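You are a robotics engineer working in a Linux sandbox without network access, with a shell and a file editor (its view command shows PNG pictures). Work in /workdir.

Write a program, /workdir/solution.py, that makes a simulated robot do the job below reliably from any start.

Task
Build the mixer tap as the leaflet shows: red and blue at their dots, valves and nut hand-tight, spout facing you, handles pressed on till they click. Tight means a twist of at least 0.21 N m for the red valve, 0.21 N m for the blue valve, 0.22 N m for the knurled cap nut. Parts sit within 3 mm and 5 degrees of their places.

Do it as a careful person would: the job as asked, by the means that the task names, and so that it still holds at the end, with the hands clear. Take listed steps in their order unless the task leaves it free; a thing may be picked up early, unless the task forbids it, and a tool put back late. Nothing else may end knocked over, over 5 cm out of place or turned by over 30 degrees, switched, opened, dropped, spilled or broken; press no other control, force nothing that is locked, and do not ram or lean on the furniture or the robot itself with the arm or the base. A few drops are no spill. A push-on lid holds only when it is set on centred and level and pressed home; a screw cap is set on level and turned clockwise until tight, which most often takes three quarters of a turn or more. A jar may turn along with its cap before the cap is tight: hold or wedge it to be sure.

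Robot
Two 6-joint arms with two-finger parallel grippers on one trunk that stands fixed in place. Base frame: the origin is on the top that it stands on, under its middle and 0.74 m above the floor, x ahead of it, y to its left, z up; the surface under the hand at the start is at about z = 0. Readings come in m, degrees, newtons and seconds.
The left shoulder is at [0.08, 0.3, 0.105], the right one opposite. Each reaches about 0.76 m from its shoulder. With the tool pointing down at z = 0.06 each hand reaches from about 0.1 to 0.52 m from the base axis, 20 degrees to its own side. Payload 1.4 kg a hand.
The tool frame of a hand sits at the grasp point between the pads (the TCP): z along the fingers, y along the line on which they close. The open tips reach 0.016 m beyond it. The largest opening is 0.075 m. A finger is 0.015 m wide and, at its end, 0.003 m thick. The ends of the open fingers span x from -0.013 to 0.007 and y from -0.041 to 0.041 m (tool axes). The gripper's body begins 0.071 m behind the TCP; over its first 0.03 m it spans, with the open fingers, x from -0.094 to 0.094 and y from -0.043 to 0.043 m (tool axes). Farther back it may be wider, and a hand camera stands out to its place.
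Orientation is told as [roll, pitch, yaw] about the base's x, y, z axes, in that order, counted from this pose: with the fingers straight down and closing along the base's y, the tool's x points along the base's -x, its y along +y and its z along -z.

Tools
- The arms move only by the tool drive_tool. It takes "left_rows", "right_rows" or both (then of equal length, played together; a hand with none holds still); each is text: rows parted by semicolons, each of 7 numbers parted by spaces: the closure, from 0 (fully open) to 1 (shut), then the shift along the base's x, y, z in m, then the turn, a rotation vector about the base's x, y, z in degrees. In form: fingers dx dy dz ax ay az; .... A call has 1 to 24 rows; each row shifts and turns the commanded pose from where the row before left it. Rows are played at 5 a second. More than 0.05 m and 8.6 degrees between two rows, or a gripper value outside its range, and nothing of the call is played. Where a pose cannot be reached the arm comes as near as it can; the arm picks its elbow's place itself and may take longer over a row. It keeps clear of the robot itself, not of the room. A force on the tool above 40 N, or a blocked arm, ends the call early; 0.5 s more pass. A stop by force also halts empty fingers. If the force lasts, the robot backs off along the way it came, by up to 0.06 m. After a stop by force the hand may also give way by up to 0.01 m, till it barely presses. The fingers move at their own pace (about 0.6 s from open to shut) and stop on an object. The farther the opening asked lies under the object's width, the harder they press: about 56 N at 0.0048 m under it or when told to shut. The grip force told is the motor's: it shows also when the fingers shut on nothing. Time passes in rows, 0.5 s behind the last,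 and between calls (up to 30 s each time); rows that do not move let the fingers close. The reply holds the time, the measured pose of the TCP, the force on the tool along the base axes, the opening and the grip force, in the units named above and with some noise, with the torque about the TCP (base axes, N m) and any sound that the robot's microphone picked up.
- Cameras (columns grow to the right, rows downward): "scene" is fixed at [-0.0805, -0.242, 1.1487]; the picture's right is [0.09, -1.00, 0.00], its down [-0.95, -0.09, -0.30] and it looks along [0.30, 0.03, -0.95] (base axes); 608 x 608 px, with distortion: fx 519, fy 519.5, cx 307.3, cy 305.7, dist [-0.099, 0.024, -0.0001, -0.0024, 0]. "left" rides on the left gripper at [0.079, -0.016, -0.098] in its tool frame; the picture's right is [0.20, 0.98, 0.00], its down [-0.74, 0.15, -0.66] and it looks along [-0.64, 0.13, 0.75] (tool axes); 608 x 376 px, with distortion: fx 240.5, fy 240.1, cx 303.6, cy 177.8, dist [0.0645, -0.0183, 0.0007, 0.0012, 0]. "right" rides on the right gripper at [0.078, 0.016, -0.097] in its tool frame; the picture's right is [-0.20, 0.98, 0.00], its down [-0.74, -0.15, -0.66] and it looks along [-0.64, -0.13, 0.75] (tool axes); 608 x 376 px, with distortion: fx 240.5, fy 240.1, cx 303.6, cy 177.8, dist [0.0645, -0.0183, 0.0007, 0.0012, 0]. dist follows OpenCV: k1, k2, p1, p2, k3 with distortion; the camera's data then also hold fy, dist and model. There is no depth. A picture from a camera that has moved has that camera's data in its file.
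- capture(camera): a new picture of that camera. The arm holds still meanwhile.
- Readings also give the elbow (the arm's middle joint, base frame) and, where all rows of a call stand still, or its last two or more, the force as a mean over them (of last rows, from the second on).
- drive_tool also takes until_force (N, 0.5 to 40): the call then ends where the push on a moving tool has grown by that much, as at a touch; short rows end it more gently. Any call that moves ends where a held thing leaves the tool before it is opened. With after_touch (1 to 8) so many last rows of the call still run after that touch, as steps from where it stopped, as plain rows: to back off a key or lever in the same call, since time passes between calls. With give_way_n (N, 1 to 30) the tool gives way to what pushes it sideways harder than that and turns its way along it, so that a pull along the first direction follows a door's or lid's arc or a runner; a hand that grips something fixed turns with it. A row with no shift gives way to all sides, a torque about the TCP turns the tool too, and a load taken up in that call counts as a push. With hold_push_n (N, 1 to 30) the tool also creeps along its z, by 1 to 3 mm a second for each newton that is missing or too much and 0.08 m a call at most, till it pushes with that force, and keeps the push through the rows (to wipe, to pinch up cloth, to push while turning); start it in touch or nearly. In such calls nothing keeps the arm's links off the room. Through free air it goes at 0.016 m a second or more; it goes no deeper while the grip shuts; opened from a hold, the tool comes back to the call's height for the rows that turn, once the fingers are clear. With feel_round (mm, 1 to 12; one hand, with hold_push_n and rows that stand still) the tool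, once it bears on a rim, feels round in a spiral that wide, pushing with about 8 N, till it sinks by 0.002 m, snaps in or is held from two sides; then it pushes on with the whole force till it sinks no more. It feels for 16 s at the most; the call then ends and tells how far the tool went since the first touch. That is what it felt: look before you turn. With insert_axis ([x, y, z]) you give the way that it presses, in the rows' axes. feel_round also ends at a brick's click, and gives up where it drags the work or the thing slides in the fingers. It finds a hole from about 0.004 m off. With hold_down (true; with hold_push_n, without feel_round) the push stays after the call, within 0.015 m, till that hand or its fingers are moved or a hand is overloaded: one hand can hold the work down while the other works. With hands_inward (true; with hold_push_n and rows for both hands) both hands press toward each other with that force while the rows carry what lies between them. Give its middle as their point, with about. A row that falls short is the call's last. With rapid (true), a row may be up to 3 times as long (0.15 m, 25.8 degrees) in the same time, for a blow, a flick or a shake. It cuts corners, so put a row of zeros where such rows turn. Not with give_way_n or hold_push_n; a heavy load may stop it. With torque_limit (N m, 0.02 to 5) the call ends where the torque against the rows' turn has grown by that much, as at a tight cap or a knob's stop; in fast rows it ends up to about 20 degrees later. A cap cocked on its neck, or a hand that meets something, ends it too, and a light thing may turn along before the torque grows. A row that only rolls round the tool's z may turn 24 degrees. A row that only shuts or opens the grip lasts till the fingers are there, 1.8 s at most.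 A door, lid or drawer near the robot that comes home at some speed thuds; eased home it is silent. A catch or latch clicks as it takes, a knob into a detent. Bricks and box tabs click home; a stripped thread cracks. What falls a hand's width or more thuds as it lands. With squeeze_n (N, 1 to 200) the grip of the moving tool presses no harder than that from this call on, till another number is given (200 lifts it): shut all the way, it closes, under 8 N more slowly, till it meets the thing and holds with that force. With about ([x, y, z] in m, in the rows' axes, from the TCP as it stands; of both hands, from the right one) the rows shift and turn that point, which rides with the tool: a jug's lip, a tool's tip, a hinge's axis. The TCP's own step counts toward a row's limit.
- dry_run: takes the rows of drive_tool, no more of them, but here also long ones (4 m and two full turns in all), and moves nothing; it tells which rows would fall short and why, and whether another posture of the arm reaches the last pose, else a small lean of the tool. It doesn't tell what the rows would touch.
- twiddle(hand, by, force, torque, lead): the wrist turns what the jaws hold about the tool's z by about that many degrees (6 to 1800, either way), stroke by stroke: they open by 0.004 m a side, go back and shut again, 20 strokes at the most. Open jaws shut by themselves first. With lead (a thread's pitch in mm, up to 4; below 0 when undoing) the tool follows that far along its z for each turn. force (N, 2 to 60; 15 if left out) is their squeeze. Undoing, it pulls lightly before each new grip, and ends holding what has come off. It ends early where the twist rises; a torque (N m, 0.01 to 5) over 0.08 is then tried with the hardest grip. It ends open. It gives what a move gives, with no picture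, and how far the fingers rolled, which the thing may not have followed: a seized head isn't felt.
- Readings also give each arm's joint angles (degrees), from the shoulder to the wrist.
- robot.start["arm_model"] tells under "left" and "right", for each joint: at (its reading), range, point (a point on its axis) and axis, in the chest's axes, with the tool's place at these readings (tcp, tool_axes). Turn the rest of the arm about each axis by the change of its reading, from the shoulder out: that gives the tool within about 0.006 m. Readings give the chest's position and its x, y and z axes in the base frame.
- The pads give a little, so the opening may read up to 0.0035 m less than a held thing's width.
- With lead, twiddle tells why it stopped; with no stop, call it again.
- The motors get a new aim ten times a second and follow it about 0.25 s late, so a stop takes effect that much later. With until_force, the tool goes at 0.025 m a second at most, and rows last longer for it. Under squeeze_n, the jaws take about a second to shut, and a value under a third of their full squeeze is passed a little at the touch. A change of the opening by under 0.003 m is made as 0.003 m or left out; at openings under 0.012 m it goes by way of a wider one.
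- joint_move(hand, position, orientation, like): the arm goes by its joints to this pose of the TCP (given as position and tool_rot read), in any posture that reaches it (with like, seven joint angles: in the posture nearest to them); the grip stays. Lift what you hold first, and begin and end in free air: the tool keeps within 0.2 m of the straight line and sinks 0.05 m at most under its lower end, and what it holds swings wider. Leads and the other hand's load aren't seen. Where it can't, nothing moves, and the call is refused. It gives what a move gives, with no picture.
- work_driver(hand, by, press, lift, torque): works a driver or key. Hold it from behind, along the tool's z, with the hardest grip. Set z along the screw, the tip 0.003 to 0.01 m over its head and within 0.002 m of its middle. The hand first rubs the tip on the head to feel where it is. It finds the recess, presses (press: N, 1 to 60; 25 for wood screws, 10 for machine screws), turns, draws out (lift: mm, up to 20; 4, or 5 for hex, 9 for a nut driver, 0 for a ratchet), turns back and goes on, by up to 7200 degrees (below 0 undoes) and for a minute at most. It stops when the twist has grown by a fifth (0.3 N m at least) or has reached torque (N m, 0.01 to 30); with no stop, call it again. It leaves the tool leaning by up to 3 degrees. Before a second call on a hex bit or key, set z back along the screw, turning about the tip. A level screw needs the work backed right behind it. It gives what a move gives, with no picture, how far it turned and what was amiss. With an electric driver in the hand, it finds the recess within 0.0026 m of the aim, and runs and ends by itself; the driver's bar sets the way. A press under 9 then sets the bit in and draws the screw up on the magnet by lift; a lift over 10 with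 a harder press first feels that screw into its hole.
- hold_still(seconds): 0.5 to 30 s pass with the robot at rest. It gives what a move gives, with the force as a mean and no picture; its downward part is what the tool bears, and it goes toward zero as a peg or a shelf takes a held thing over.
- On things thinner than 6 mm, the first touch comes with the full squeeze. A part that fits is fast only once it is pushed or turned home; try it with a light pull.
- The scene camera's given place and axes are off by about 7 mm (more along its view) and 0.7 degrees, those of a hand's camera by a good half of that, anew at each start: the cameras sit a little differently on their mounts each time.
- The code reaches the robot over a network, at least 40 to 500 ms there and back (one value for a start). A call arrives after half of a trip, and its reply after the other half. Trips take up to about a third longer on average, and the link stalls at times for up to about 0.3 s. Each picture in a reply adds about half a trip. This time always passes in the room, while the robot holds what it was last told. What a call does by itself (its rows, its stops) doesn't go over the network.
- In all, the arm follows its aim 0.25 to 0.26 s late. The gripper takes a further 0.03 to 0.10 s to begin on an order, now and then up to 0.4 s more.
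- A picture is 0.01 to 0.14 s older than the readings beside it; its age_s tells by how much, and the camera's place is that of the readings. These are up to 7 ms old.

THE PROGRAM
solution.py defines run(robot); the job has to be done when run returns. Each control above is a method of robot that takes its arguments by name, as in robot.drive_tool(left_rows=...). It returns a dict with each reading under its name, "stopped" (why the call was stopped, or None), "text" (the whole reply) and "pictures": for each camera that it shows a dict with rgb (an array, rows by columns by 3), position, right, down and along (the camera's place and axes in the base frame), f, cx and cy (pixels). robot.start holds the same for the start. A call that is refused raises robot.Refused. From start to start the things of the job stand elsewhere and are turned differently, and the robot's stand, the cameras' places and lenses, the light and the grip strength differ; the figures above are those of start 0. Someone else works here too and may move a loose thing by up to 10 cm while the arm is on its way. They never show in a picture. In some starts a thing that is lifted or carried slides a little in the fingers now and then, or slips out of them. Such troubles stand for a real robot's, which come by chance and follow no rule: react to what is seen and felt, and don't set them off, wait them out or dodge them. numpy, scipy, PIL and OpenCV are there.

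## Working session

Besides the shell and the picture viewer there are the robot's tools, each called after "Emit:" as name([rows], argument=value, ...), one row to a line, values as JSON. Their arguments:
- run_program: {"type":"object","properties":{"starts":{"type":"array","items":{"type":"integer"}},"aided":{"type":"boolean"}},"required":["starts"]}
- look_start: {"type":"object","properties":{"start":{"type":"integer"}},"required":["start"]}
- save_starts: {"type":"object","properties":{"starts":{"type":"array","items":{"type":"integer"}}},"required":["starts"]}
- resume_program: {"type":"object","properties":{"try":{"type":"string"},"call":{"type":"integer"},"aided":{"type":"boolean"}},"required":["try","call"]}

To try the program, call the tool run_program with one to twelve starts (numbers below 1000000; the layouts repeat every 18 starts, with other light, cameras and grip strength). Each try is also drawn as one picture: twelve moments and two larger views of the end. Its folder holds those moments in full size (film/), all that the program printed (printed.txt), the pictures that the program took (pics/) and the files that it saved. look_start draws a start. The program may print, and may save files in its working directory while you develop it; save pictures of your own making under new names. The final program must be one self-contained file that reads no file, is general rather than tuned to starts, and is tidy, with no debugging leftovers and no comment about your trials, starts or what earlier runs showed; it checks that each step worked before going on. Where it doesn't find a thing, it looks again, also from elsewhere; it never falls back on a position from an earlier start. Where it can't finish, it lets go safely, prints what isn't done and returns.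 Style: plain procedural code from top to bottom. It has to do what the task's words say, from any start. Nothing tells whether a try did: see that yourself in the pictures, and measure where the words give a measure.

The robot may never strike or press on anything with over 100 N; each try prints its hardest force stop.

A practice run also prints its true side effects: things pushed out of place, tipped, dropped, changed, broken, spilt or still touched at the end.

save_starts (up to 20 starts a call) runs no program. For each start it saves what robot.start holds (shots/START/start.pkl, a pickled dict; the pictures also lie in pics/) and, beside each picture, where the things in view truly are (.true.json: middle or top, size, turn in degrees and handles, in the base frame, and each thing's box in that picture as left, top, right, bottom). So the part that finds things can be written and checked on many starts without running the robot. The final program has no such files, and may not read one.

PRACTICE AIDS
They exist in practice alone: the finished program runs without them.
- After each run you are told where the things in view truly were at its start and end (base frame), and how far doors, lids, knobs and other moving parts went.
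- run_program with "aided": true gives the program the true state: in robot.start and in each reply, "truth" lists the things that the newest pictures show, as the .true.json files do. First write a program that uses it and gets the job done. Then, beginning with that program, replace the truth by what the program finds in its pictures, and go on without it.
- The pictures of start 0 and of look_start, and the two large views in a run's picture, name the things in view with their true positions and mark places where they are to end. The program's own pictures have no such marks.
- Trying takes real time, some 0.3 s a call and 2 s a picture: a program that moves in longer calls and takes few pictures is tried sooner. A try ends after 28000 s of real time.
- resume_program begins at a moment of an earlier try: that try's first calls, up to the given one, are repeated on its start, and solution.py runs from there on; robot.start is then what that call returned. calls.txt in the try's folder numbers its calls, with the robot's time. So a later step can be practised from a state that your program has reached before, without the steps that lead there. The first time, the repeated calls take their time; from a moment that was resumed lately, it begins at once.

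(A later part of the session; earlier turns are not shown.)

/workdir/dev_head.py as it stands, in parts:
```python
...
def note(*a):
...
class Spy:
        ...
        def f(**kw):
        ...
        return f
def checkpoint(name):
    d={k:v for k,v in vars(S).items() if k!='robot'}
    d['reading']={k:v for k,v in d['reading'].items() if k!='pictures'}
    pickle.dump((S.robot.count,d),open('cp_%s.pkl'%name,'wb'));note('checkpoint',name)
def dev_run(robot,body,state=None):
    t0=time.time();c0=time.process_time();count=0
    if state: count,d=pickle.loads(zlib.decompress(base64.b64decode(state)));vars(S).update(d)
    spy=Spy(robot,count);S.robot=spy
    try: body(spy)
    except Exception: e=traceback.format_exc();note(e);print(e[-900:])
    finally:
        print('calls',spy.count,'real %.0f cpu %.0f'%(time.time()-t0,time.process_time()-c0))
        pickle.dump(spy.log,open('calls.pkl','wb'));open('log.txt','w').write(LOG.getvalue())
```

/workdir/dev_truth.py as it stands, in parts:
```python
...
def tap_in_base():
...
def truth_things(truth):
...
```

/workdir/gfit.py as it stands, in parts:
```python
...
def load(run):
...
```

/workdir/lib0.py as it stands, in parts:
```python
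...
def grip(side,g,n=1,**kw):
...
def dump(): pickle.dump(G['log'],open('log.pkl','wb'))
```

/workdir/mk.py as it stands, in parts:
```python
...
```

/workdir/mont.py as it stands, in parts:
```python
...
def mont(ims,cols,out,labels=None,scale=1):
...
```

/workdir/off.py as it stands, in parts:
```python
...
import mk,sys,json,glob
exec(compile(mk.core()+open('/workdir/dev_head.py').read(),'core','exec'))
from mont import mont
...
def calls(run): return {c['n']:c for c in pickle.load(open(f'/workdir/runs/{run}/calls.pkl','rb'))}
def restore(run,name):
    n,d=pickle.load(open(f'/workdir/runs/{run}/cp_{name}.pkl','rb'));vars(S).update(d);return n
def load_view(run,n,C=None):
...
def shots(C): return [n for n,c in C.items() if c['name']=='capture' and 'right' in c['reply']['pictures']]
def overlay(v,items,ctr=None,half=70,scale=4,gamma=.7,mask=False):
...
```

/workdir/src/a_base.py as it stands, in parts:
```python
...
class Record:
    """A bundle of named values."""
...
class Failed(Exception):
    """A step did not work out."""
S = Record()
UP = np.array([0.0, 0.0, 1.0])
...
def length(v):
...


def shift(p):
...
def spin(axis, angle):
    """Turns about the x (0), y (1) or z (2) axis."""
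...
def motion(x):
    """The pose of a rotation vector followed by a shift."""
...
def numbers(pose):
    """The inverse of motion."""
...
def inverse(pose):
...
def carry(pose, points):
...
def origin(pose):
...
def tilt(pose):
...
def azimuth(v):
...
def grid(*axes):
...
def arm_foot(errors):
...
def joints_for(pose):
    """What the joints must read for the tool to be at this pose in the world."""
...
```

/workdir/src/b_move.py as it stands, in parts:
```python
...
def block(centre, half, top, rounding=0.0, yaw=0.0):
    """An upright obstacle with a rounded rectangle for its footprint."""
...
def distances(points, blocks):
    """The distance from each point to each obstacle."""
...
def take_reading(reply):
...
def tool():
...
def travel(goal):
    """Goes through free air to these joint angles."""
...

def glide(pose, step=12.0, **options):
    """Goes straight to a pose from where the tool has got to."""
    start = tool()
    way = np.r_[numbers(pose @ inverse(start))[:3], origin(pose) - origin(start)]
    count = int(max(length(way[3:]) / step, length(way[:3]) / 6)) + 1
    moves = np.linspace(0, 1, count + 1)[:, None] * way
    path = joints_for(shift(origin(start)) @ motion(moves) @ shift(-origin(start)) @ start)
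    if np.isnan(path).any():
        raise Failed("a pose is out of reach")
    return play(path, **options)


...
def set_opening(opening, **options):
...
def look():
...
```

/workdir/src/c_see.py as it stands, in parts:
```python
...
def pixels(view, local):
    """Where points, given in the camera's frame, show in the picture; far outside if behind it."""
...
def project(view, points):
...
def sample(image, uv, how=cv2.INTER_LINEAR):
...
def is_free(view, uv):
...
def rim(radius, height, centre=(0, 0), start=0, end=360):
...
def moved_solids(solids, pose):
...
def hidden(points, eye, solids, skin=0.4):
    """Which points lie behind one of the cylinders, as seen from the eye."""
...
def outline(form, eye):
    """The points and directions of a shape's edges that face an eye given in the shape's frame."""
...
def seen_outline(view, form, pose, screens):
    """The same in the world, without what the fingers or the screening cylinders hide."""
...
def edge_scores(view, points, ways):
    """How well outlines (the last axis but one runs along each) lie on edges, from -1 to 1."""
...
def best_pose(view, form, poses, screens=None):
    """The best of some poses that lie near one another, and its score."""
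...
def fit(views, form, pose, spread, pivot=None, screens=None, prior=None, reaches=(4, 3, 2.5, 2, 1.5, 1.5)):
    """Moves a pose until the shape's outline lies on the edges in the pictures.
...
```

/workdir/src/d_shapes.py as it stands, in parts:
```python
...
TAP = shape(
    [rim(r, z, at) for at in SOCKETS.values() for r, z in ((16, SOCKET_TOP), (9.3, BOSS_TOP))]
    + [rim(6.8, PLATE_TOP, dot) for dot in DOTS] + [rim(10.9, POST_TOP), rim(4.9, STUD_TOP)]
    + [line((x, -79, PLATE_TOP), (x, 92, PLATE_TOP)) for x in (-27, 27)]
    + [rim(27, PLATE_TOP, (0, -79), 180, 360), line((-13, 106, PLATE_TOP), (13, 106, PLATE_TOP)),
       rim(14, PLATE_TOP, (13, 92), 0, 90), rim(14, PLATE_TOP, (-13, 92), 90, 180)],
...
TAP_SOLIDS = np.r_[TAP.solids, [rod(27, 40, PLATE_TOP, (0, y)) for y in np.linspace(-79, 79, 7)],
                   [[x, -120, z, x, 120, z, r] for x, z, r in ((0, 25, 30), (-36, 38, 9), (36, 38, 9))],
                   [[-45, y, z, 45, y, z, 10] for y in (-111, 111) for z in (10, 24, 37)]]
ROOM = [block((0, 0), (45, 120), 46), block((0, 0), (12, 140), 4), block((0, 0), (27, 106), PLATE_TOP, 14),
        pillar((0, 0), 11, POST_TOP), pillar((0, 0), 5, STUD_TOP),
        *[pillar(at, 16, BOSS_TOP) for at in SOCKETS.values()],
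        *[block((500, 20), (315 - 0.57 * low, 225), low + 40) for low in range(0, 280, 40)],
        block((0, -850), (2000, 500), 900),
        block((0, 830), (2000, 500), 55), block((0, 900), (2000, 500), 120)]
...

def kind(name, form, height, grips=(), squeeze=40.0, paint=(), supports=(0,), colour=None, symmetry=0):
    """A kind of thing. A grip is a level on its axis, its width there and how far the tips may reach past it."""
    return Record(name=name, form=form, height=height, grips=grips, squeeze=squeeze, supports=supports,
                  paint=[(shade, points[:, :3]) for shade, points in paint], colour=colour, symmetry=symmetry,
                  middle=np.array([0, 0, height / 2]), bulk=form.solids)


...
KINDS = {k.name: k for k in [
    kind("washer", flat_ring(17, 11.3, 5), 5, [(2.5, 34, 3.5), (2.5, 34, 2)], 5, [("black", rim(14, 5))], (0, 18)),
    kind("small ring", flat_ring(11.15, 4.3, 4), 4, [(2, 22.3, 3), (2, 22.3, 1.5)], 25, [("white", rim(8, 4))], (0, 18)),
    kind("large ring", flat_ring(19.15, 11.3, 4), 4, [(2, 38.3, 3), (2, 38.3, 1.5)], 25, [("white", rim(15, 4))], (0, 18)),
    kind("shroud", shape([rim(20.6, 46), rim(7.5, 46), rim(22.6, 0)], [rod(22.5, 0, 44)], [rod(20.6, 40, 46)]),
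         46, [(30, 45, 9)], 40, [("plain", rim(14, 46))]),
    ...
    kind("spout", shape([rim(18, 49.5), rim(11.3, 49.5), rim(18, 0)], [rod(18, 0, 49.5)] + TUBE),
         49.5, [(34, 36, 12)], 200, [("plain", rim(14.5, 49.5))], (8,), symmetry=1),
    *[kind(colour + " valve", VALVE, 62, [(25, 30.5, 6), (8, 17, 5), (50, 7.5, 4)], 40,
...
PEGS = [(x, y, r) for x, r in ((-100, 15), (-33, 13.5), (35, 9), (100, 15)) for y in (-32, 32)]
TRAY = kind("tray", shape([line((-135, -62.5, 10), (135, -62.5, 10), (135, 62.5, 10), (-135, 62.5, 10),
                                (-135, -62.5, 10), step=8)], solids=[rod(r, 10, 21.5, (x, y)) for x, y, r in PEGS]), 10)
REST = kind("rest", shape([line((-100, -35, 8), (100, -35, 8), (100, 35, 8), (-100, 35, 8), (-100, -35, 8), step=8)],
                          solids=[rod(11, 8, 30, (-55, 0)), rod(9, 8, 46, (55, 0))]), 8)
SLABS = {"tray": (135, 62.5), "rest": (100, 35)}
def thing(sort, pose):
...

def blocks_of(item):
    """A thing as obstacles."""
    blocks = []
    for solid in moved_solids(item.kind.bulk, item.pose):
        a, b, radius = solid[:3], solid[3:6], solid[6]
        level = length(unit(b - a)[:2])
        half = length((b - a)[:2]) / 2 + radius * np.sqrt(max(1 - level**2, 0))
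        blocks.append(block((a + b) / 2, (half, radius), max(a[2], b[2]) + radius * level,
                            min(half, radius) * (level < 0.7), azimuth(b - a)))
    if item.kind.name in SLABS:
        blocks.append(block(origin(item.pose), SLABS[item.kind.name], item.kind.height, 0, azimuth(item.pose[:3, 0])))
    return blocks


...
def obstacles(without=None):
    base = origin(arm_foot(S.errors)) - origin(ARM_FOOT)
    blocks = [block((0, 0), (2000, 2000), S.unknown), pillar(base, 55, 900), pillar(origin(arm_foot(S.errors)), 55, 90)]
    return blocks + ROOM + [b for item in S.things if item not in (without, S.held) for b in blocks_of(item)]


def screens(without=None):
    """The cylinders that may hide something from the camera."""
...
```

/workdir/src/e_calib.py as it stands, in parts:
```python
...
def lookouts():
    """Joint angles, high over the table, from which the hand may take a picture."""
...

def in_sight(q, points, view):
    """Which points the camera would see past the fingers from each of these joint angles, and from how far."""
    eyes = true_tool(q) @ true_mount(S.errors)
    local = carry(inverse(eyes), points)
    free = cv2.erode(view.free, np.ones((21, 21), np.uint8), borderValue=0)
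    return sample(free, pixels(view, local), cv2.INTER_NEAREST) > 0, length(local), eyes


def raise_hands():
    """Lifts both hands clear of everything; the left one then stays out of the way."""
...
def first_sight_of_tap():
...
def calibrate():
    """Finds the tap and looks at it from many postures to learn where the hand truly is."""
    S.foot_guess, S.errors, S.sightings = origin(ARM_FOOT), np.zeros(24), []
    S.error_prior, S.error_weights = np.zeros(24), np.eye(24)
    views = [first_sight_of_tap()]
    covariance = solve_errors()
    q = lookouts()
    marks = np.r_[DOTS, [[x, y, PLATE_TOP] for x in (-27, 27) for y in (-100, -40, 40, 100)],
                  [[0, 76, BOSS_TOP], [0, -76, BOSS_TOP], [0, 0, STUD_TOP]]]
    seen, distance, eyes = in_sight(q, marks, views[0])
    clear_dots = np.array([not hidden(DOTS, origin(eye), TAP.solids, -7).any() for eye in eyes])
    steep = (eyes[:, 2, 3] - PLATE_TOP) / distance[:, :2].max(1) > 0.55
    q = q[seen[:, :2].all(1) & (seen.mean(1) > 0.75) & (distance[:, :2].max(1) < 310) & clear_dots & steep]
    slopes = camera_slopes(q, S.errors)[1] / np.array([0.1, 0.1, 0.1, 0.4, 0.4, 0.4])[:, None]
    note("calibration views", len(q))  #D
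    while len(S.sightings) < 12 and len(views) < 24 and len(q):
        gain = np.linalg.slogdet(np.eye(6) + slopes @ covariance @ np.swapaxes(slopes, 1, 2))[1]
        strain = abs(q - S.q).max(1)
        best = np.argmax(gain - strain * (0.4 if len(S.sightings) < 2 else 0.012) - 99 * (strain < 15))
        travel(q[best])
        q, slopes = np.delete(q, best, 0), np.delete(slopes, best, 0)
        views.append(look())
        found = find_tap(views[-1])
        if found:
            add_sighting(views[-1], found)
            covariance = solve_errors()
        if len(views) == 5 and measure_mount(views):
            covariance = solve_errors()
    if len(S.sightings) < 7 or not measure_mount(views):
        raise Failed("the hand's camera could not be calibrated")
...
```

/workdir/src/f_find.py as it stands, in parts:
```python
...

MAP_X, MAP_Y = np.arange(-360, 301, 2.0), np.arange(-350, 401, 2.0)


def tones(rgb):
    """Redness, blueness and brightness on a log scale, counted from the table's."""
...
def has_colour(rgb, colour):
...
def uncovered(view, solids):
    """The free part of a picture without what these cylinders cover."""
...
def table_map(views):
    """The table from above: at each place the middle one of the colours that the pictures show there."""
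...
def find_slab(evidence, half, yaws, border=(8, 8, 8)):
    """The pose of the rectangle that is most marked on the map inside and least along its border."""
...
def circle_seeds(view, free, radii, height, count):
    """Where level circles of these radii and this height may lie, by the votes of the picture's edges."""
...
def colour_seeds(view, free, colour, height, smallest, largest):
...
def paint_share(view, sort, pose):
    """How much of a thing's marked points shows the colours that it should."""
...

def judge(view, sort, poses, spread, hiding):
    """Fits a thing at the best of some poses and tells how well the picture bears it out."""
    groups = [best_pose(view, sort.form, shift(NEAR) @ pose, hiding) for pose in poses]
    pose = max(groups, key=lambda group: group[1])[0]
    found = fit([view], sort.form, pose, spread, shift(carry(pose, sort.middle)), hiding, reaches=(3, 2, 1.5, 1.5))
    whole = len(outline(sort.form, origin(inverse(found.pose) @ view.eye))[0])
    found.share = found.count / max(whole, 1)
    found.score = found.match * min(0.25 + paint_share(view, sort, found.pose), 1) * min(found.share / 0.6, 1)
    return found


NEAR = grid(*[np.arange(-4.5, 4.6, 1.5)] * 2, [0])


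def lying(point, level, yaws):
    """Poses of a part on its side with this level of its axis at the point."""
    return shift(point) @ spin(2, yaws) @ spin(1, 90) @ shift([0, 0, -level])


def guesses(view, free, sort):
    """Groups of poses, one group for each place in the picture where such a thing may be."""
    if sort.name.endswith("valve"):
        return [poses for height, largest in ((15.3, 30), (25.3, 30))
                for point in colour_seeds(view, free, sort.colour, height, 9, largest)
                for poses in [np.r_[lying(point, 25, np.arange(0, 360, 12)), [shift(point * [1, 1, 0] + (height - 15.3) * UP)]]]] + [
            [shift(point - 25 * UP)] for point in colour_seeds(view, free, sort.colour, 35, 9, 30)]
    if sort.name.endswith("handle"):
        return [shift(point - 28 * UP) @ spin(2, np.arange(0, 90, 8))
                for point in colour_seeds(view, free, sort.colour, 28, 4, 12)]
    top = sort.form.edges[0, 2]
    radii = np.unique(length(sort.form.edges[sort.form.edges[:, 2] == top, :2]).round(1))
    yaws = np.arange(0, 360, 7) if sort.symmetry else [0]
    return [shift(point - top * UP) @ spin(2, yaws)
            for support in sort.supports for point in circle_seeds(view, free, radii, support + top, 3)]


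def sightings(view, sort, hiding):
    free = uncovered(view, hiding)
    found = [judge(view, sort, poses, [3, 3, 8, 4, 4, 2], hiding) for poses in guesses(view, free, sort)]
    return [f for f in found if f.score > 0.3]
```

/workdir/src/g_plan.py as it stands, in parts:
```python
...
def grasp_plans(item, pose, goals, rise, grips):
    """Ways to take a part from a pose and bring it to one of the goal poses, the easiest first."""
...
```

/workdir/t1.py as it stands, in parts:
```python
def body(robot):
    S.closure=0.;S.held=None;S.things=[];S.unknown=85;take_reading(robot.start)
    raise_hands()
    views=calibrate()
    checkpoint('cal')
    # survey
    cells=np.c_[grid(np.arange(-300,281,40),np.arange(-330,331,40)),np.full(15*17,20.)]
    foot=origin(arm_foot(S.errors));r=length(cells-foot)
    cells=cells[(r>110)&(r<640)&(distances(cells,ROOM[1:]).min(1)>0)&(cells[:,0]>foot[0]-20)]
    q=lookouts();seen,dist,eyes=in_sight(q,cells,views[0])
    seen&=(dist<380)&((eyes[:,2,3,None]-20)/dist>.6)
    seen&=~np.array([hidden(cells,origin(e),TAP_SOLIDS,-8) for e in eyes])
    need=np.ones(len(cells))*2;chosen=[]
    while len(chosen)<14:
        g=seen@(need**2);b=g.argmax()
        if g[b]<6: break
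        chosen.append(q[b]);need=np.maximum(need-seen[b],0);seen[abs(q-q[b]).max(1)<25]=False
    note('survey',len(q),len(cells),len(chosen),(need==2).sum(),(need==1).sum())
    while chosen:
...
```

```bash
cd /workdir && python - <<'E'
s=open('/workdir/src/f_find.py').read()
s=s[:s.index('def judge(')]
s=s.replace('MAP_X, MAP_Y = np.arange(-360, 301, 2.0), np.arange(-350, 401, 2.0)\n','MAP_X, MAP_Y = np.arange(-360, 301, 2.0), np.arange(-350, 401, 2.0)\nNEAR = shift(grid(*[np.arange(-4.5, 4.6, 1.5)] * 2, [0]))\n')
s+='''def judge(view, sort, poses, spread, hiding):
    """Fits a thing at the best of some poses and scores how well the picture bears it out."""
    pose = max((best_pose(view, sort.form, NEAR @ pose, hiding) for pose in poses), key=lambda best: best[1])[0]
    found = fit([view], sort.form, pose, spread, shift(carry(pose, sort.middle)), hiding, reaches=(3, 2, 1.5, 1.5))
    return scored(view, sort, found, hiding)


def scored(view, sort, found, hiding):
    points, ways = seen_outline(view, sort.form, found.pose, hiding)
    found.share = len(points) / max(len(outline(sort.form, origin(inverse(found.pose) @ view.eye))[0]), 1)
    found.score = 0.0
    if len(points) > 7:
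        found.score = edge_scores(view, points, ways) * min(0.25 + paint_share(view, sort, found.pose), 1)
    return found


def lying(point, level, yaws):
    """Poses of a part on its side with this level of its axis at the point."""
    return shift(point) @ spin(2, yaws) @ spin(1, 90) @ shift([0, 0, -level])


def supports(point):
    """The heights at which a thing could rest at this place."""
    levels = [0.0]
    for item in S.things:
        if item.kind.name in SLABS:
            local = carry(inverse(item.pose), point)[:2]
            outside = (abs(local) - SLABS[item.kind.name]).max()
            if outside < 6:
                levels = levels[:int(outside > -12)] + [item.kind.height]
            if item.kind is TRAY and length(np.array(PEGS)[:, :2] - local).min() < 9:
                levels.append(18.0)
    return levels


def guesses(view, free, sort):
    """Groups of poses, one group for each place in the picture where such a thing may be."""
    groups = []
    for support in sort.supports:
        if sort.name.endswith("valve"):
            groups += [(support, lying(point, 25, np.arange(0, 360, 12)))
                       for point in colour_seeds(view, free, sort.colour, support + 15.3, 9, 30)]
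            groups += [(support, [shift(point - 25 * UP)])
                       for point in colour_seeds(view, free, sort.colour, support + 25, 9, 30)]
        elif sort.name.endswith("handle"):
            groups += [(support, shift(point - 28 * UP) @ spin(2, np.arange(0, 90, 8)))
                       for point in colour_seeds(view, free, sort.colour, support + 28, 4, 12)]
        else:
            top = sort.form.edges[0, 2]
            radii = np.unique(length(sort.form.edges[sort.form.edges[:, 2] == top, :2]).round(1))
            groups += [(support, shift(point - top * UP) @ spin(2, np.arange(0, 360, 7 if sort.symmetry else 360)))
                       for point in circle_seeds(view, free, radii, support + top, 3)]
    return [poses for support, poses in groups for middle in [carry(poses[0], sort.middle)]
            if support in supports(middle) and on_table(middle)]


def on_table(point):
    return MAP_X[0] < point[0] < MAP_X[-1] and MAP_Y[0] < point[1] < MAP_Y[-1] and (
        distances(point * [1, 1, 0], S.leaflet).min() > 0)


def agreement(views, sort, pose, hiding):
    """Fits a thing in all pictures that should show it; returns its mean pose and its mean score."""
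    middle = carry(pose, sort.middle)
    views = sorted((v for v in views if is_free(v, project(v, middle))), key=lambda v: length(origin(v.eye) - middle))
    finds = [(v, judge(v, sort, [pose], [4, 4, 8, 4, 4, 2], hiding)) for v in views[:8]]
    finds = [(found, found.share**2 * (150 / max(length(origin(v.eye) - middle), 150)) ** 2)
             for v, found in finds if found.share > 0.4]
    if not finds:
        return pose, 0.0
    scores, weights = np.array([found.score for found, _ in finds]), np.array([weight for _, weight in finds])
    pivot = shift(middle)
    moves = numbers(inverse(pivot) @ np.array([found.pose for found, _ in finds]) @ inverse(pose) @ pivot)
    move = np.average(moves, axis=0, weights=weights * np.maximum(scores, 0.01) ** 4)
    return pivot @ motion(move) @ inverse(pivot) @ pose, scores @ weights / (weights.sum() + 0.05)


def candidates(views, sort):
    """The poses at which the pictures may show a thing of this kind, with their scores, the likeliest first."""
    hiding = screens()
    finds = [judge(view, sort, poses, [3, 3, 8, 4, 4, 2], hiding)
             for view in views for poses in guesses(view, uncovered(view, hiding), sort)]
    finds = sorted((f for f in finds if f.score > 0.15 and f.share > 0.45), key=lambda f: -f.score * min(f.share, 0.8))
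    poses = []
    for found in finds:
        if all(length(carry(found.pose, sort.form.solids[-1, 3:6]) - carry(p, sort.form.solids[-1, 3:6])) > 9 for p in poses):
            poses.append(found.pose)
    return sorted((agreement(views, sort, pose, hiding) for pose in poses[:7]), key=lambda c: -c[1])


def find_furnishings(views):
    """Finds the leaflet, the tray and the spout's rest on a map of the table."""
    picture, seen = table_map(views)
    S.table_tone = S.table_tone + np.median(tones(picture[seen]), axis=0)
    leaflet = find_slab(has_colour(picture, "white") & seen, (8, 215), np.arange(-20, 21), (10, 0, 12))
    if leaflet is not None:
        S.leaflet = leaflet_blocks(leaflet, 222)
    grey = has_colour(picture, "grey") & seen
    S.things = [item for item in S.things if item.kind.name not in SLABS]
    for sort, yaws in ((TRAY, np.arange(-45, 46)), (REST, np.arange(0, 180, 2))):
        pose = find_slab(grey, SLABS[sort.name], yaws)
        if pose is not None:
            S.things.append(thing(sort, pose))
            grey &= (distances(grid(MAP_X, MAP_Y, [0]), blocks_of(S.things[-1])[-1:]) > 8).reshape(grey.shape)


'''
open('/workdir/src/f_find.py','w').write(s)
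s=open('/workdir/src/d_shapes.py').read()
s=s.replace("        *[block((500, 20), (315 - 0.57 * low, 225), low + 40) for low in range(0, 280, 40)],\n","")
s=s.replace("return blocks + ROOM + [","return blocks + ROOM + S.leaflet + [")
s=s.replace('''def blocks_of(item):''','''def leaflet_blocks(foot, half_width):
    """The leaflet, which leans back from its foot, as a flight of steps."""
    return [block(carry(foot, [300, 0, 0]), (312 - 0.57 * low, half_width), low + 30, 0, azimuth(foot[:3, 0]))
            for low in range(0, 280, 30)]


def blocks_of(item):''')
s=s.replace('''[("black", rim(14, 5))], (0, 18))''','''[("black", rim(14, 5))], (0, 10, 18))''').replace("4))], (0, 18))","4))], (0, 10, 18))").replace("supports=(0,)","supports=(0, 10)").replace("(8,), symmetry=1","(0, 8), symmetry=1")
open('/workdir/src/d_shapes.py','w').write(s)
s=open('t1.py').read()
s=s.replace("S.unknown=85;","S.unknown=85;S.leaflet=leaflet_blocks(shift([190,0,0]),330);")
open('t1.py','w').write(s)
s=open('off.py').read()
s=s.replace("    n,d=pickle.load(","    S.held=None;S.things=[];S.unknown=85;S.leaflet=leaflet_blocks(shift([190,0,0]),330);S.table_tone=0\n    n,d=pickle.load(")
open('off.py','w').write(s)
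E
cat > d1.py <<'E'
exec(open('off.py').read());exec(open('dev_truth.py').read())
LOG=io.StringIO()
for run in sys.argv[1:]:
  restore(run,'cal');C=calls(run);sh=shots(C)
  vs=[load_view(run,n,C) for n in sh]
  T={}
  for c in C.values():
    for t in c['reply'].get('truth') or []: T[(t['name'],tuple(t['centre']))]=t
  TT=truth_things(T.values());tap=tap_in_base()
  t0=time.time();find_furnishings(vs);print(run,[(i.kind.name,numbers(i.pose)[2:5]) for i in S.things])
  for name,cnt in (('red valve',1),('blue valve',1),('large ring',2),('small ring',2),('washer',2),('spout',1),('red handle',1),('blue handle',1),('shroud',2),('nut',1)):
    sort=KINDS[name];t0=time.time();cl=candidates(vs,sort);o=[];got=[]
    for P,s in cl:
        p=carry(P,sort.middle if name!='spout' else [54.5,0,37])
        if any(length(p-g)<25 for g in got[:cnt]): continue
        d=min([length((t[1]-p)) for t in TT if t[0]==name]+[999])
        o.append('%s%.0f %.2f'%('OK' if d<8 else 'xx%s'%p.round(),d,s))
        if len(got)<cnt and s>.2: S.things.append(thing(sort,P))
        got.append(p)
    print(' ',name,'%.0fs'%(time.time()-t0),' | '.join(o[:cnt+1]))
E
python d1.py 008_start0 010_start4 008_start1 010_start2
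```

```text
008_start0 [('tray', array([  0., -70., 238.])), ('rest', array([100., 122.,  38.]))]
  red valve 1s OK3 0.43
  blue valve 1s OK4 0.50
  large ring 3s OK1 0.90 | OK1 0.89 | xx[-308. -110.    3.]463 0.25
  small ring 2s OK1 0.85 | OK1 0.84 | xx[-292. -102.    3.]401 0.26
  washer 2s xx[-167.  202.   12.]10 0.56 | xx[-167.  264.   12.]12 0.51 | xx[-90. 366.   3.]127 0.41
  spout 6s OK3 0.60 | xx[180. -53.  46.]98 0.42
  red handle 1s OK2 0.44
  blue handle 0s OK2 0.40 | xx[-86. 148.  15.]469 0.17
  shroud 2s OK4 0.54 | OK4 0.40 | xx[ 40. 280.  32.]503 0.24
  nut 1s xx[-167.  200.   20.]376 0.64 | OK1 0.50
010_start4 [('tray', array([ -1.,  12., 238.])), ('rest', array([ 92., 110., -84.]))]
  red valve 1s OK1 0.60 | xx[-12. 296.  16.]36 0.19
  blue valve 1s OK4 0.60
  large ring 3s OK2 0.87 | OK2 0.87 | xx[-90.  19.   1.]273 0.20
  small ring 3s OK1 0.83 | OK2 0.70 | xx[-23. 201.  22.]69 0.17
  washer 2s OK2 0.80 | OK1 0.77 | xx[-20. 204.  20.]69 0.26
  spout 7s OK4 0.62 | xx[ 168. -150.   45.]80 0.36
  red handle 0s OK1 0.46
  blue handle 1s OK1 0.49 | xx[ 78. 127.  14.]330 0.24
  shroud 2s OK3 0.66 | OK4 0.64 | xx[ 86. 193.  29.]444 0.32
  nut 2s xx[-87. 267.  22.]252 0.63 | xx[-88. 206.  21.]191 0.62
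008_start1 [('tray', array([  1., -48., 224.])), ('rest', array([ 80., 124., -32.]))]
  red valve 1s OK2 0.47 | xx[-187.  194.   26.]32 0.06
  blue valve 1s OK3 0.46
  large ring 3s OK2 0.86 | OK2 0.83 | xx[-145.  185.   11.]201 0.29
  small ring 2s OK2 0.78 | xx[-11. 249.  12.]10 0.29 | xx[-255. -228.    2.]486 0.23
  washer 2s OK3 0.81 | OK3 0.78 | xx[ 55. 247.  13.]202 0.43
  spout 7s xx[-106.  130.   40.]253 0.24 | xx[-271. -237.   37.]423 0.23
  red handle 1s OK1 0.42
  blue handle 0s OK2 0.51
  shroud 2s OK3 0.57 | OK3 0.57 | xx[ 17. 346.  26.]587 0.37
  nut 2s xx[-148.  248.   18.]437 0.66 | xx[ 54. 190.  19.]418 0.60
010_start2 [('tray', array([ -1.,  16., 232.])), ('rest', array([ 78., 114., -58.]))]
  red valve 1s OK3 0.53
  blue valve 1s OK2 0.57
  large ring 3s OK3 0.84 | OK3 0.79 | xx[ 157. -117.    1.]321 0.16
  small ring 2s OK2 0.78 | OK2 0.75 | xx[ -68. -212.    2.]430 0.12
  washer 2s OK1 0.79 | OK2 0.79 | xx[-18. 195.  19.]66 0.35
  spout 7s OK4 0.65 | xx[ 65. -80.  44.]48 0.46
  red handle 1s OK1 0.51 | xx[-104.  372.   15.]539 0.06
  blue handle 0s OK1 0.41
  shroud 2s OK2 0.65 | OK3 0.56 | xx[ 18. 344.  27.]546 0.33
  nut 2s xx[-83. 261.  20.]479 0.59 | xx[-83. 198.  20.]421 0.57
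```

```bash
cd /workdir && python - <<'E'
s=open('/workdir/src/f_find.py').read()
a=s.index('def supports(');b=s.index('def guesses(')
s=s[:a]+'''def supports(sort, point):
    """The heights at which a thing could rest at this place."""
    levels = [0.0]
    for item in S.things:
        if item.kind.name in SLABS:
            local = carry(inverse(item.pose), point)[:2]
            outside = (abs(local) - SLABS[item.kind.name]).max()
            to_peg = length(np.array(PEGS)[:, :2] - local).min() if item.kind is TRAY else np.inf
            if to_peg < 23 and not sort.name.endswith("valve"):
                return [18.0] * int(to_peg < 9)
            if outside < 6:
                levels = levels[:int(outside > -12)] + [item.kind.height]
    return levels


'''+s[b:]
s=s.replace("support in supports(middle)","support in supports(sort, middle)")
s+='''def add_things(views, sort, count, least=0.3):
    """Notes up to so many things of a kind that the pictures show and that aren't known yet."""
    added = []
    for pose, score in candidates(views, sort) if count else []:
        middle = carry(pose, sort.middle)
        known = [carry(item.pose, item.kind.middle) for item in S.things if item.kind.name not in SLABS]
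        if score > least and len(added) < count and all(length(middle - other) > 22 for other in known):
            added.append(thing(sort, pose))
            S.things.append(added[-1])
            note("found", sort.name, score, numbers(pose))  #D
    return added


def survey(centre, radius, most):
    """Pictures that show each place on the table within the radius twice."""
    cells = grid(np.arange(-340, 281, 35), np.arange(-335, 331, 35), [20])
    foot = origin(arm_foot(S.errors))
    cells = cells[(length((cells - centre)[:, :2]) < radius) & (length(cells - foot) > 100) & (length(cells - foot) < 660)
                  & (cells[:, 0] > foot[0] - 30) & (distances(cells, ROOM + S.leaflet).min(1) > 0)]
    q = lookouts()
    seen, distance, eyes = in_sight(q, cells)
    seen &= (distance < 380) & ((eyes[:, 2, 3, None] - 20) / distance > 0.6)
    useful = seen.sum(1) > 0.2 * seen.sum(1).max()
    q, seen, eyes = q[useful], seen[useful], eyes[useful]
    seen &= ~np.array([hidden(cells, origin(eye), TAP_SOLIDS, -8) for eye in eyes])
    need, chosen, views = np.full(len(cells), 2), [], []
    while len(chosen) < most and (seen @ need**2).max() > 1:
        best = np.argmax(seen @ need**2)
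        chosen.append(q[best])
        need = np.maximum(need - seen[best], 0)
        seen[abs(q - q[best]).max(1) < 25] = False
    while chosen:
        if try_travel(chosen.pop(np.argmin([abs(goal - S.q).max() for goal in chosen]))):
            views.append(look())
    return views


'''
open('/workdir/src/f_find.py','w').write(s)
s=open('/workdir/src/e_calib.py').read()
s=s.replace("def in_sight(q, points, view):","def in_sight(q, points):").replace("    free = cv2.erode(view.free, np.ones((21, 21), np.uint8), borderValue=0)\n    return sample(free, pixels(view, local)","    free = cv2.erode(S.open_view.free, np.ones((21, 21), np.uint8), borderValue=0)\n    return sample(free, pixels(S.open_view, local)")
s=s.replace("in_sight(q, marks, views[0])","in_sight(q, marks)").replace("    views = [first_sight_of_tap()]\n","    S.open_view = first_sight_of_tap()\n    views = [S.open_view]\n")
s=s.replace('''        travel(q[best])
        q, slopes = np.delete(q, best, 0), np.delete(slopes, best, 0)
''','''        goal, q, slopes = q[best], np.delete(q, best, 0), np.delete(slopes, best, 0)
        if not try_travel(goal):
            continue
''')
open('/workdir/src/e_calib.py','w').write(s)
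s=open('/workdir/src/b_move.py').read()
s=s.replace('''def glide(''','''def try_travel(goal):
    try:
        travel(goal)
    except Failed:
        return False
    return True


def glide(''')
open('/workdir/src/b_move.py','w').write(s)
E
cat > src/h_handle.py <<'E'
# ---------------------------------------------------------------- taking and placing

def lifted(pose, height):
    return shift(height * UP) @ pose


def miss(pose, point):
    """How far a point of the tool is from where it would be with the tool at this pose."""
    return carry(tool(), point) - carry(pose, point)


def settle(pose, point, across, up, tries):
    """Glides to a pose again and again until a point of the tool is this near its place."""
    for _ in range(tries):
        glide(pose)
        off = miss(pose, point)
        note("  settle", off)  #D
        if length(off[:2]) < across and abs(off[2]) < up:
            return True
    return False


def inspect(item):
    """Measures a loose thing from where the hand is, and tells whether it is still there."""
    view, sort = look(), item.kind
    upright = tilt(item.pose) < 15
    guesses_near = shift(grid((-4, 4), (-4, 4), [0])) @ item.pose
    found = judge(view, sort, guesses_near, [1.5, 1.5, 8, 5, 5, 1.5] if upright else [4, 4, 8, 5, 5, 3], screens(item))
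    move = carry(found.pose, sort.middle) - carry(item.pose, sort.middle)
    note("inspect", sort.name, found.score, found.match, found.share, move, found.x)  #D
    keep(view, "inspect", [(sort.name, found.pose)])  #D
    if found.score < 0.25 or found.share < 0.3:
        return False
    item.pose = found.pose
    return True


def check_hold():
    if S.held and S.opening < S.grip[1] - 9:
        S.things.remove(S.held)
        S.lost_at, S.held = origin(S.held.pose), None
        raise Failed("a part slipped out of the fingers")


def measure_hold(view):
    """Measures how the part sits between the fingers."""
    sort = S.held.kind
    pivot = view.tool @ shift(carry(S.hold, S.grip[0] * UP))
    prior = view.tool @ S.hold
    slips = pivot @ shift(grid(np.arange(-4, 4.1), [0], np.arange(-4, 4.1, 2))) @ inverse(pivot)
    pose = max((best_pose(view, sort.form, slips @ pivot @ spin(1, turn) @ inverse(pivot) @ prior) for turn in (0, -6, 6)),
               key=lambda best: best[1])[0]
    found = scored(view, sort, fit([view], sort.form, pose, [1.5, 5, 3, 3, 0.3, 3], pivot, None, prior, (3, 2, 1.5, 1.5)), None)
    note("hold", sort.name, found.score, found.match, found.x, S.opening)  #D
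    keep(view, "hold", [(sort.name, found.pose)])  #D
    if found.score > 0.2:
        S.hold = inverse(view.tool) @ found.pose
    S.held.pose = view.tool @ S.hold
    return found.score > 0.2


def take(item, plan):
    """Takes a part as planned, after a look from close by, and lifts it."""
    sort, (level, width, _) = item.kind, plan.grip
    hold = inverse(plan.pick) @ item.pose
    set_opening(width + 2 * plan.gap)
    top = max(b[7] for b in blocks_of(item)[:1 if sort.symmetry == 1 else None])
    hover = min(top + 42 - plan.pick[2, 3], 70)
    note("take", sort.name, "lean", plan.lean, "cost", plan.cost, "gap", plan.gap, joints_for(plan.pick), joints_for(plan.place))  #D
    travel(joints_for(lifted(plan.pick, hover)))
    if not inspect(item):
        S.things.remove(item)
        S.lost_at = origin(item.pose)
        raise Failed("the %s is no longer where it was" % sort.name)
    pick, point = item.pose @ inverse(hold), carry(hold, level * UP)
    settle(lifted(pick, 22), point, 2, 3, 2)
    glide(lifted(pick, 6))
    settle(pick, point, 1.2, 0.7, 3)
    set_opening(0, squeeze_n=sort.squeeze)
    hold = inverse(tool()) @ item.pose
    S.held, S.grip = item, plan.grip
    S.hold = shift([0, -carry(hold, level * UP)[1], 0]) @ hold
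    note("gripped", S.opening, S.reading["right_gripper_force"], numbers(S.hold))  #D
    check_hold()
    glide(lifted(tool(), 40), 8)
    check_hold()
    measure_hold(look())


def assembly():
    """The outline of the tap with the parts that are on it."""
    forms = [(TAP, np.eye(4))] + [(item.kind.form, item.pose) for item in S.things if item.fitted]
    return Record(
        edges=np.concatenate([np.c_[carry(p, f.edges[:, :3]), f.edges[:, 3:] @ p[:3, :3].T] for f, p in forms]),
        sides=np.concatenate([np.c_[carry(p, f.sides[:, :3]), f.sides[:, 3:6] @ p[:3, :3].T, f.sides[:, 6]] for f, p in forms]),
        solids=np.concatenate([moved_solids(f.solids, p) for f, p in forms]))


def locate_tap(views, target):
    """Where the tap seems to be from here, by the arm's readings; most exact at the target point."""
    form = assembly()
    hiding = moved_solids(S.held.kind.form.solids, views[-1].tool @ S.hold) if S.held else None
    pose, _ = best_pose(views[-1], form, shift(grid(*[np.arange(-6, 6.1)] * 2, (-3, 0, 3))), hiding)
    found = fit(views, form, pose, [1.5, 1.5, 1.5, 4, 4, 3], shift(target), hiding, np.eye(4))
    found.doubt = np.sqrt(np.diag(np.linalg.inv(found.information + 0.1 * np.eye(6))))
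    note("tap", found.match, found.count, found.x, "doubt", found.doubt)  #D
    keep(views[-1], "tap", [("tap", found.pose)])  #D
    return found


def let_go(rise):
    item, S.held = S.held, None
    item.pose = tool() @ S.hold
    set_opening(min(S.grip[1] + 9, 75))
    glide(lifted(tool(), rise), 10)


E
cat >> dev_head.py <<'E'
KEPT=[]
def keep(view,tag,items):
    KEPT.append(dict(call=view.call,tag=tag,items=items,hold=getattr(S,'hold',None),held=S.held.kind.name if S.held else None,things=[(i.kind.name,i.pose,i.fitted) for i in S.things]))
E
python - <<'E'
s=open('/workdir/dev_head.py').read()
s=s.replace("open('log.txt','w').write(LOG.getvalue())","open('log.txt','w').write(LOG.getvalue());pickle.dump(KEPT,open('kept.pkl','wb'))")
a=s.index('def checkpoint');b=s.index('def dev_run')
s=s[:a]+'''class Pk(pickle.Pickler):
    def persistent_id(s,o):
        if isinstance(o,Record) and hasattr(o,'grips'): return ('kind',o.name)
        if o is Record: return ('cls','')
class Un(pickle.Unpickler):
    def persistent_load(s,p): return Record if p[0]=='cls' else {**KINDS,'tray':TRAY,'rest':REST}[p[1]]
def checkpoint(name):
    d={k:v for k,v in vars(S).items() if k!='robot'}
    d['reading']={k:v for k,v in d['reading'].items() if k!='pictures'}
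    v=d.get('open_view')
    if v: d['open_view']=Record(free=v.free,lens=v.lens,dist=v.dist)
    with open('cp_%s.pkl'%name,'wb') as f: Pk(f).dump((S.robot.count,d))
    note('checkpoint',name)
'''+s[b:]
s=s.replace("pickle.loads(zlib.decompress(base64.b64decode(state)))","Un(io.BytesIO(zlib.decompress(base64.b64decode(state)))).load()")
open('/workdir/dev_head.py','w').write(s)
s=open('/workdir/off.py').read()
s=s.replace("n,d=pickle.load(open(f'/workdir/runs/{run}/cp_{name}.pkl','rb'))","n,d=Un(open(f'/workdir/runs/{run}/cp_{name}.pkl','rb')).load()")
s+='''def kept(run,sel=lambda k:True,half=80,scale=2.5,cols=4,dots=True,out='v/a.png'):
    C=calls(run);ims=[];lab=[]
    for k in pickle.load(open(f'/workdir/runs/{run}/kept.pkl','rb')):
        if not sel(k): continue
        v=kept_view(run,k,C);items=[(assembly() if n=='tap' else KINDS[n].form,p) for n,p in k['items']]
        n,p=k['items'][0]
        ims.append(overlay(v,items*dots,None,scale=1.3)[:340] if n=='tap' and half<100 else overlay(v,items*dots,carry(p,[0,0,90] if n=='tap' else KINDS[n].middle),half,scale));lab.append('%d %s'%(k['call'],k['tag']))
    mont(ims,cols,out,lab)
def kept_view(run,k,C):
    S.errors=C[k['call']]['errors'];S.foot_guess=C[k['call']]['foot'];AK={**KINDS,'tray':TRAY,'rest':REST}
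    S.things=[Record(kind=AK[n],pose=p,fitted=f) for n,p,f in k['things']];return load_view(run,k['call'],C)
'''
open('/workdir/off.py','w').write(s)
E
cat > t3.py <<'E'
def start_up(robot):
    S.closure=0.;S.held=None;S.things=[];S.unknown=85;S.leaflet=leaflet_blocks(shift([190,0,0]),330);S.table_tone=0;take_reading(robot.start)
    raise_hands()
    views=calibrate()
    views+=survey(np.zeros(3),1000,14)
    find_furnishings(views)
    for name,cnt in (('red valve',1),('blue valve',1),('large ring',2),('small ring',2),('washer',2),('spout',1),('red handle',1),('blue handle',1),('shroud',2),('nut',1)):
        if len(add_things(views,KINDS[name],cnt))<cnt: print('missing',name)
    S.unknown=0
    checkpoint('sur')
def body(robot):
    if not hasattr(S,'q'): start_up(robot)
    item=[i for i in S.things if i.kind.name=='washer'][0]
    goal=shift([0,76,81.4])
    t0=time.time();plans=grasp_plans(item,item.pose,goal@spin(2,np.arange(0,360,10)),35,item.kind.grips);note('plan time',time.time()-t0,[(p.lean,round(p.cost,1)) for p in plans[:6]])
    take(item,plans[0])
    travel(joints_for(lifted(plans[0].place,35)))
    v=look();measure_hold(v);locate_tap([v],origin(goal))
    checkpoint('hov')
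E
python mk.py t3.py
```

```text
(no output)
```

Emit:
run_program(starts=[4], aided=true)

```text
start 4: the program ran to its end; ended at 123 s after 66 calls; force stops 0; side effects: mx washer1 is still touched; picture: runs/011_start4/film.png
truly, at the start (base frame, m): black sealing washer middle [0.26, 0.122, 0.021], turned -91.0 degrees; valve shroud middle [0.176, -0.354, 0.023], turned 92.0 degrees; small white ring middle [0.395, 0.119, 0.02], turned -91.0 degrees; large white ring middle [0.46, 0.117, 0.02], turned -91.0 degrees; black sealing washer middle [0.259, 0.058, 0.021], turned -91.0 degrees; valve shroud middle [0.258, -0.364, 0.023], turned -134.0 degrees; small white ring middle [0.394, 0.055, 0.02], turned -91.0 degrees; large white ring middle [0.459, 0.053, 0.02], turned -91.0 degrees; swivel spout middle [0.458, -0.244, 0.045], turned -178.0 degrees; red valve middle [0.327, 0.12, 0.041], turned -91.0 degrees; red-capped handle middle [0.273, -0.222, 0.014], turned 36.0 degrees; blue valve middle [0.431, -0.025, 0.016], turned -160.0 degrees; blue-capped handle middle [0.348, -0.344, 0.014], turned 144.0 degrees; knurled cap nut middle [0.255, -0.135, 0.011], turned 129.0 degrees; clear juice cup middle [0.368, 0.285, 0.026], turned -90.0 degrees; crank middle [0.478, 0.329, 0.039], turned -90.0 degrees
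truly, at the end (base frame, m): black sealing washer middle [0.26, 0.122, 0.021], turned -91.0 degrees; valve shroud middle [0.176, -0.354, 0.023], turned 92.0 degrees; small white ring middle [0.395, 0.119, 0.02], turned -91.0 degrees; large white ring middle [0.46, 0.117, 0.02], turned -91.0 degrees; black sealing washer middle [0.345, -0.074, 0.128], turned -161.0 degrees; small white ring middle [0.394, 0.055, 0.02], turned -91.0 degrees; large white ring middle [0.459, 0.053, 0.02], turned -91.0 degrees; swivel spout middle [0.458, -0.244, 0.045], turned -178.0 degrees; red valve middle [0.327, 0.12, 0.041], turned -91.0 degrees; red-capped handle middle [0.273, -0.222, 0.014], turned 36.0 degrees; blue valve middle [0.431, -0.025, 0.016], turned -160.0 degrees; blue-capped handle middle [0.348, -0.344, 0.014], turned 144.0 degrees; knurled cap nut middle [0.255, -0.135, 0.011], turned 129.0 degrees; grey parts board middle [0.359, 0.088, 0.011], turned -91.0 degrees; clear juice cup middle [0.368, 0.285, 0.026], turned -90.0 degrees; juicer stand middle [0.348, 0.475, 0.058], turned -90.0 degrees
calls 66 real 119 cpu 28
```

```bash
cd /workdir && grep -A100 "slab" runs/011_start4/log.txt | head -60; cat > t.py <<'E'
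exec(open('off.py').read())
kept('011_start4',half=60,scale=4,cols=2)
E
python t.py
```

```text
[52] slab (8, 215) 0.84 [  0.   0.   3. 188.  16.   0.]
[52] slab (135, 62.5) 0.77 [  0.   0.  -1.  12. 238.   0.]
[52] slab (100, 35) 0.8 [  0.   0.  92. 110. -84.   0.]
[52] found red valve 0.58 [  1.45  -0.66   0.   -20.8  270.72  10.87]
[52] found blue valve 0.61 [-16.21  88.08  16.46  55.82 113.41  13.13]
[52] found large ring 0.9 [  0.18  -1.12  -0.01 112.28 204.01  17.08]
[52] found large ring 0.9 [  0.54  -0.52   0.02 113.49 268.64  17.46]
[52] found small ring 0.89 [ -0.42  -3.21   0.09  46.56 205.39  17.32]
[52] found small ring 0.69 [  0.23  -0.46  -0.    47.44 271.2   16.98]
[52] found washer 0.75 [ -1.29  -0.7    0.   -89.64 209.75  16.18]
[52] found washer 0.71 [ -1.04  -0.78  -0.   -87.38 273.93  16.22]
[52] found spout 0.57 [  -2.43   -0.9    90.25  114.77 -150.1     8.23]
[52] found red handle 0.49 [  0.81  -0.43  37.07 -74.77 -72.53   0.65]
[52] found blue handle 0.5 [   0.03   -0.04   55.64    0.16 -194.84   -0.11]
[52] found shroud 0.62 [   0.79   -0.45   -0.   -172.45 -205.22   -2.38]
[52] found shroud 0.61 [   1.25   -0.06    0.03  -90.24 -214.53   -2.41]
[52] found nut 0.5 [  0.31  -2.41   0.09 -92.08  15.    -0.19]
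[52] checkpoint sur
[52] plan time 0.27 [(np.float64(17.5), np.float64(2.7)), (np.float64(10.0), np.float64(2.9)), (np.float64(25.0), np.float64(3.3)), (np.float64(32.5), np.float64(4.0)), (np.float64(17.5), np.float64(4.7)), (np.float64(2.5), np.float64(4.7))]
[53] take washer lean 17.5 cost 2.74 gap 5.5 [ 60.43  29.4   88.08  52.43  77.57 -46.31] [37.7  14.39 94.56 54.32 88.92  0.  ]
[56] inspect washer 0.79 0.79 0.95 [-0.38  0.07  1.09] [ 0.86  0.24  0.16  0.62 -0.93  1.09]
[57]   settle [-0.14  1.72  1.18]
[59]   settle [-0.68 -0.73 -0.98]
[60]   settle [-0.58 -0.52 -1.68]
[61]   settle [ 0.28 -0.22 -0.86]
[62] gripped 33.2 6.9 [137.98 -97.04 -21.08   2.49   0.    13.78]
[64] hold washer 0.53 0.55 [ 0.49 -8.66 -0.47  0.5   0.13  1.27] 33.2
[66] hold washer 0.57 0.6 [-0.23  1.43  0.16  1.65 -0.   -2.16] 33.2
[66] tap 0.94 250 [-0.01 -0.11 -0.06  0.3  -0.89  0.43] doubt [0.12 0.12 0.13 0.11 0.04 0.13]
[66] checkpoint hov
```

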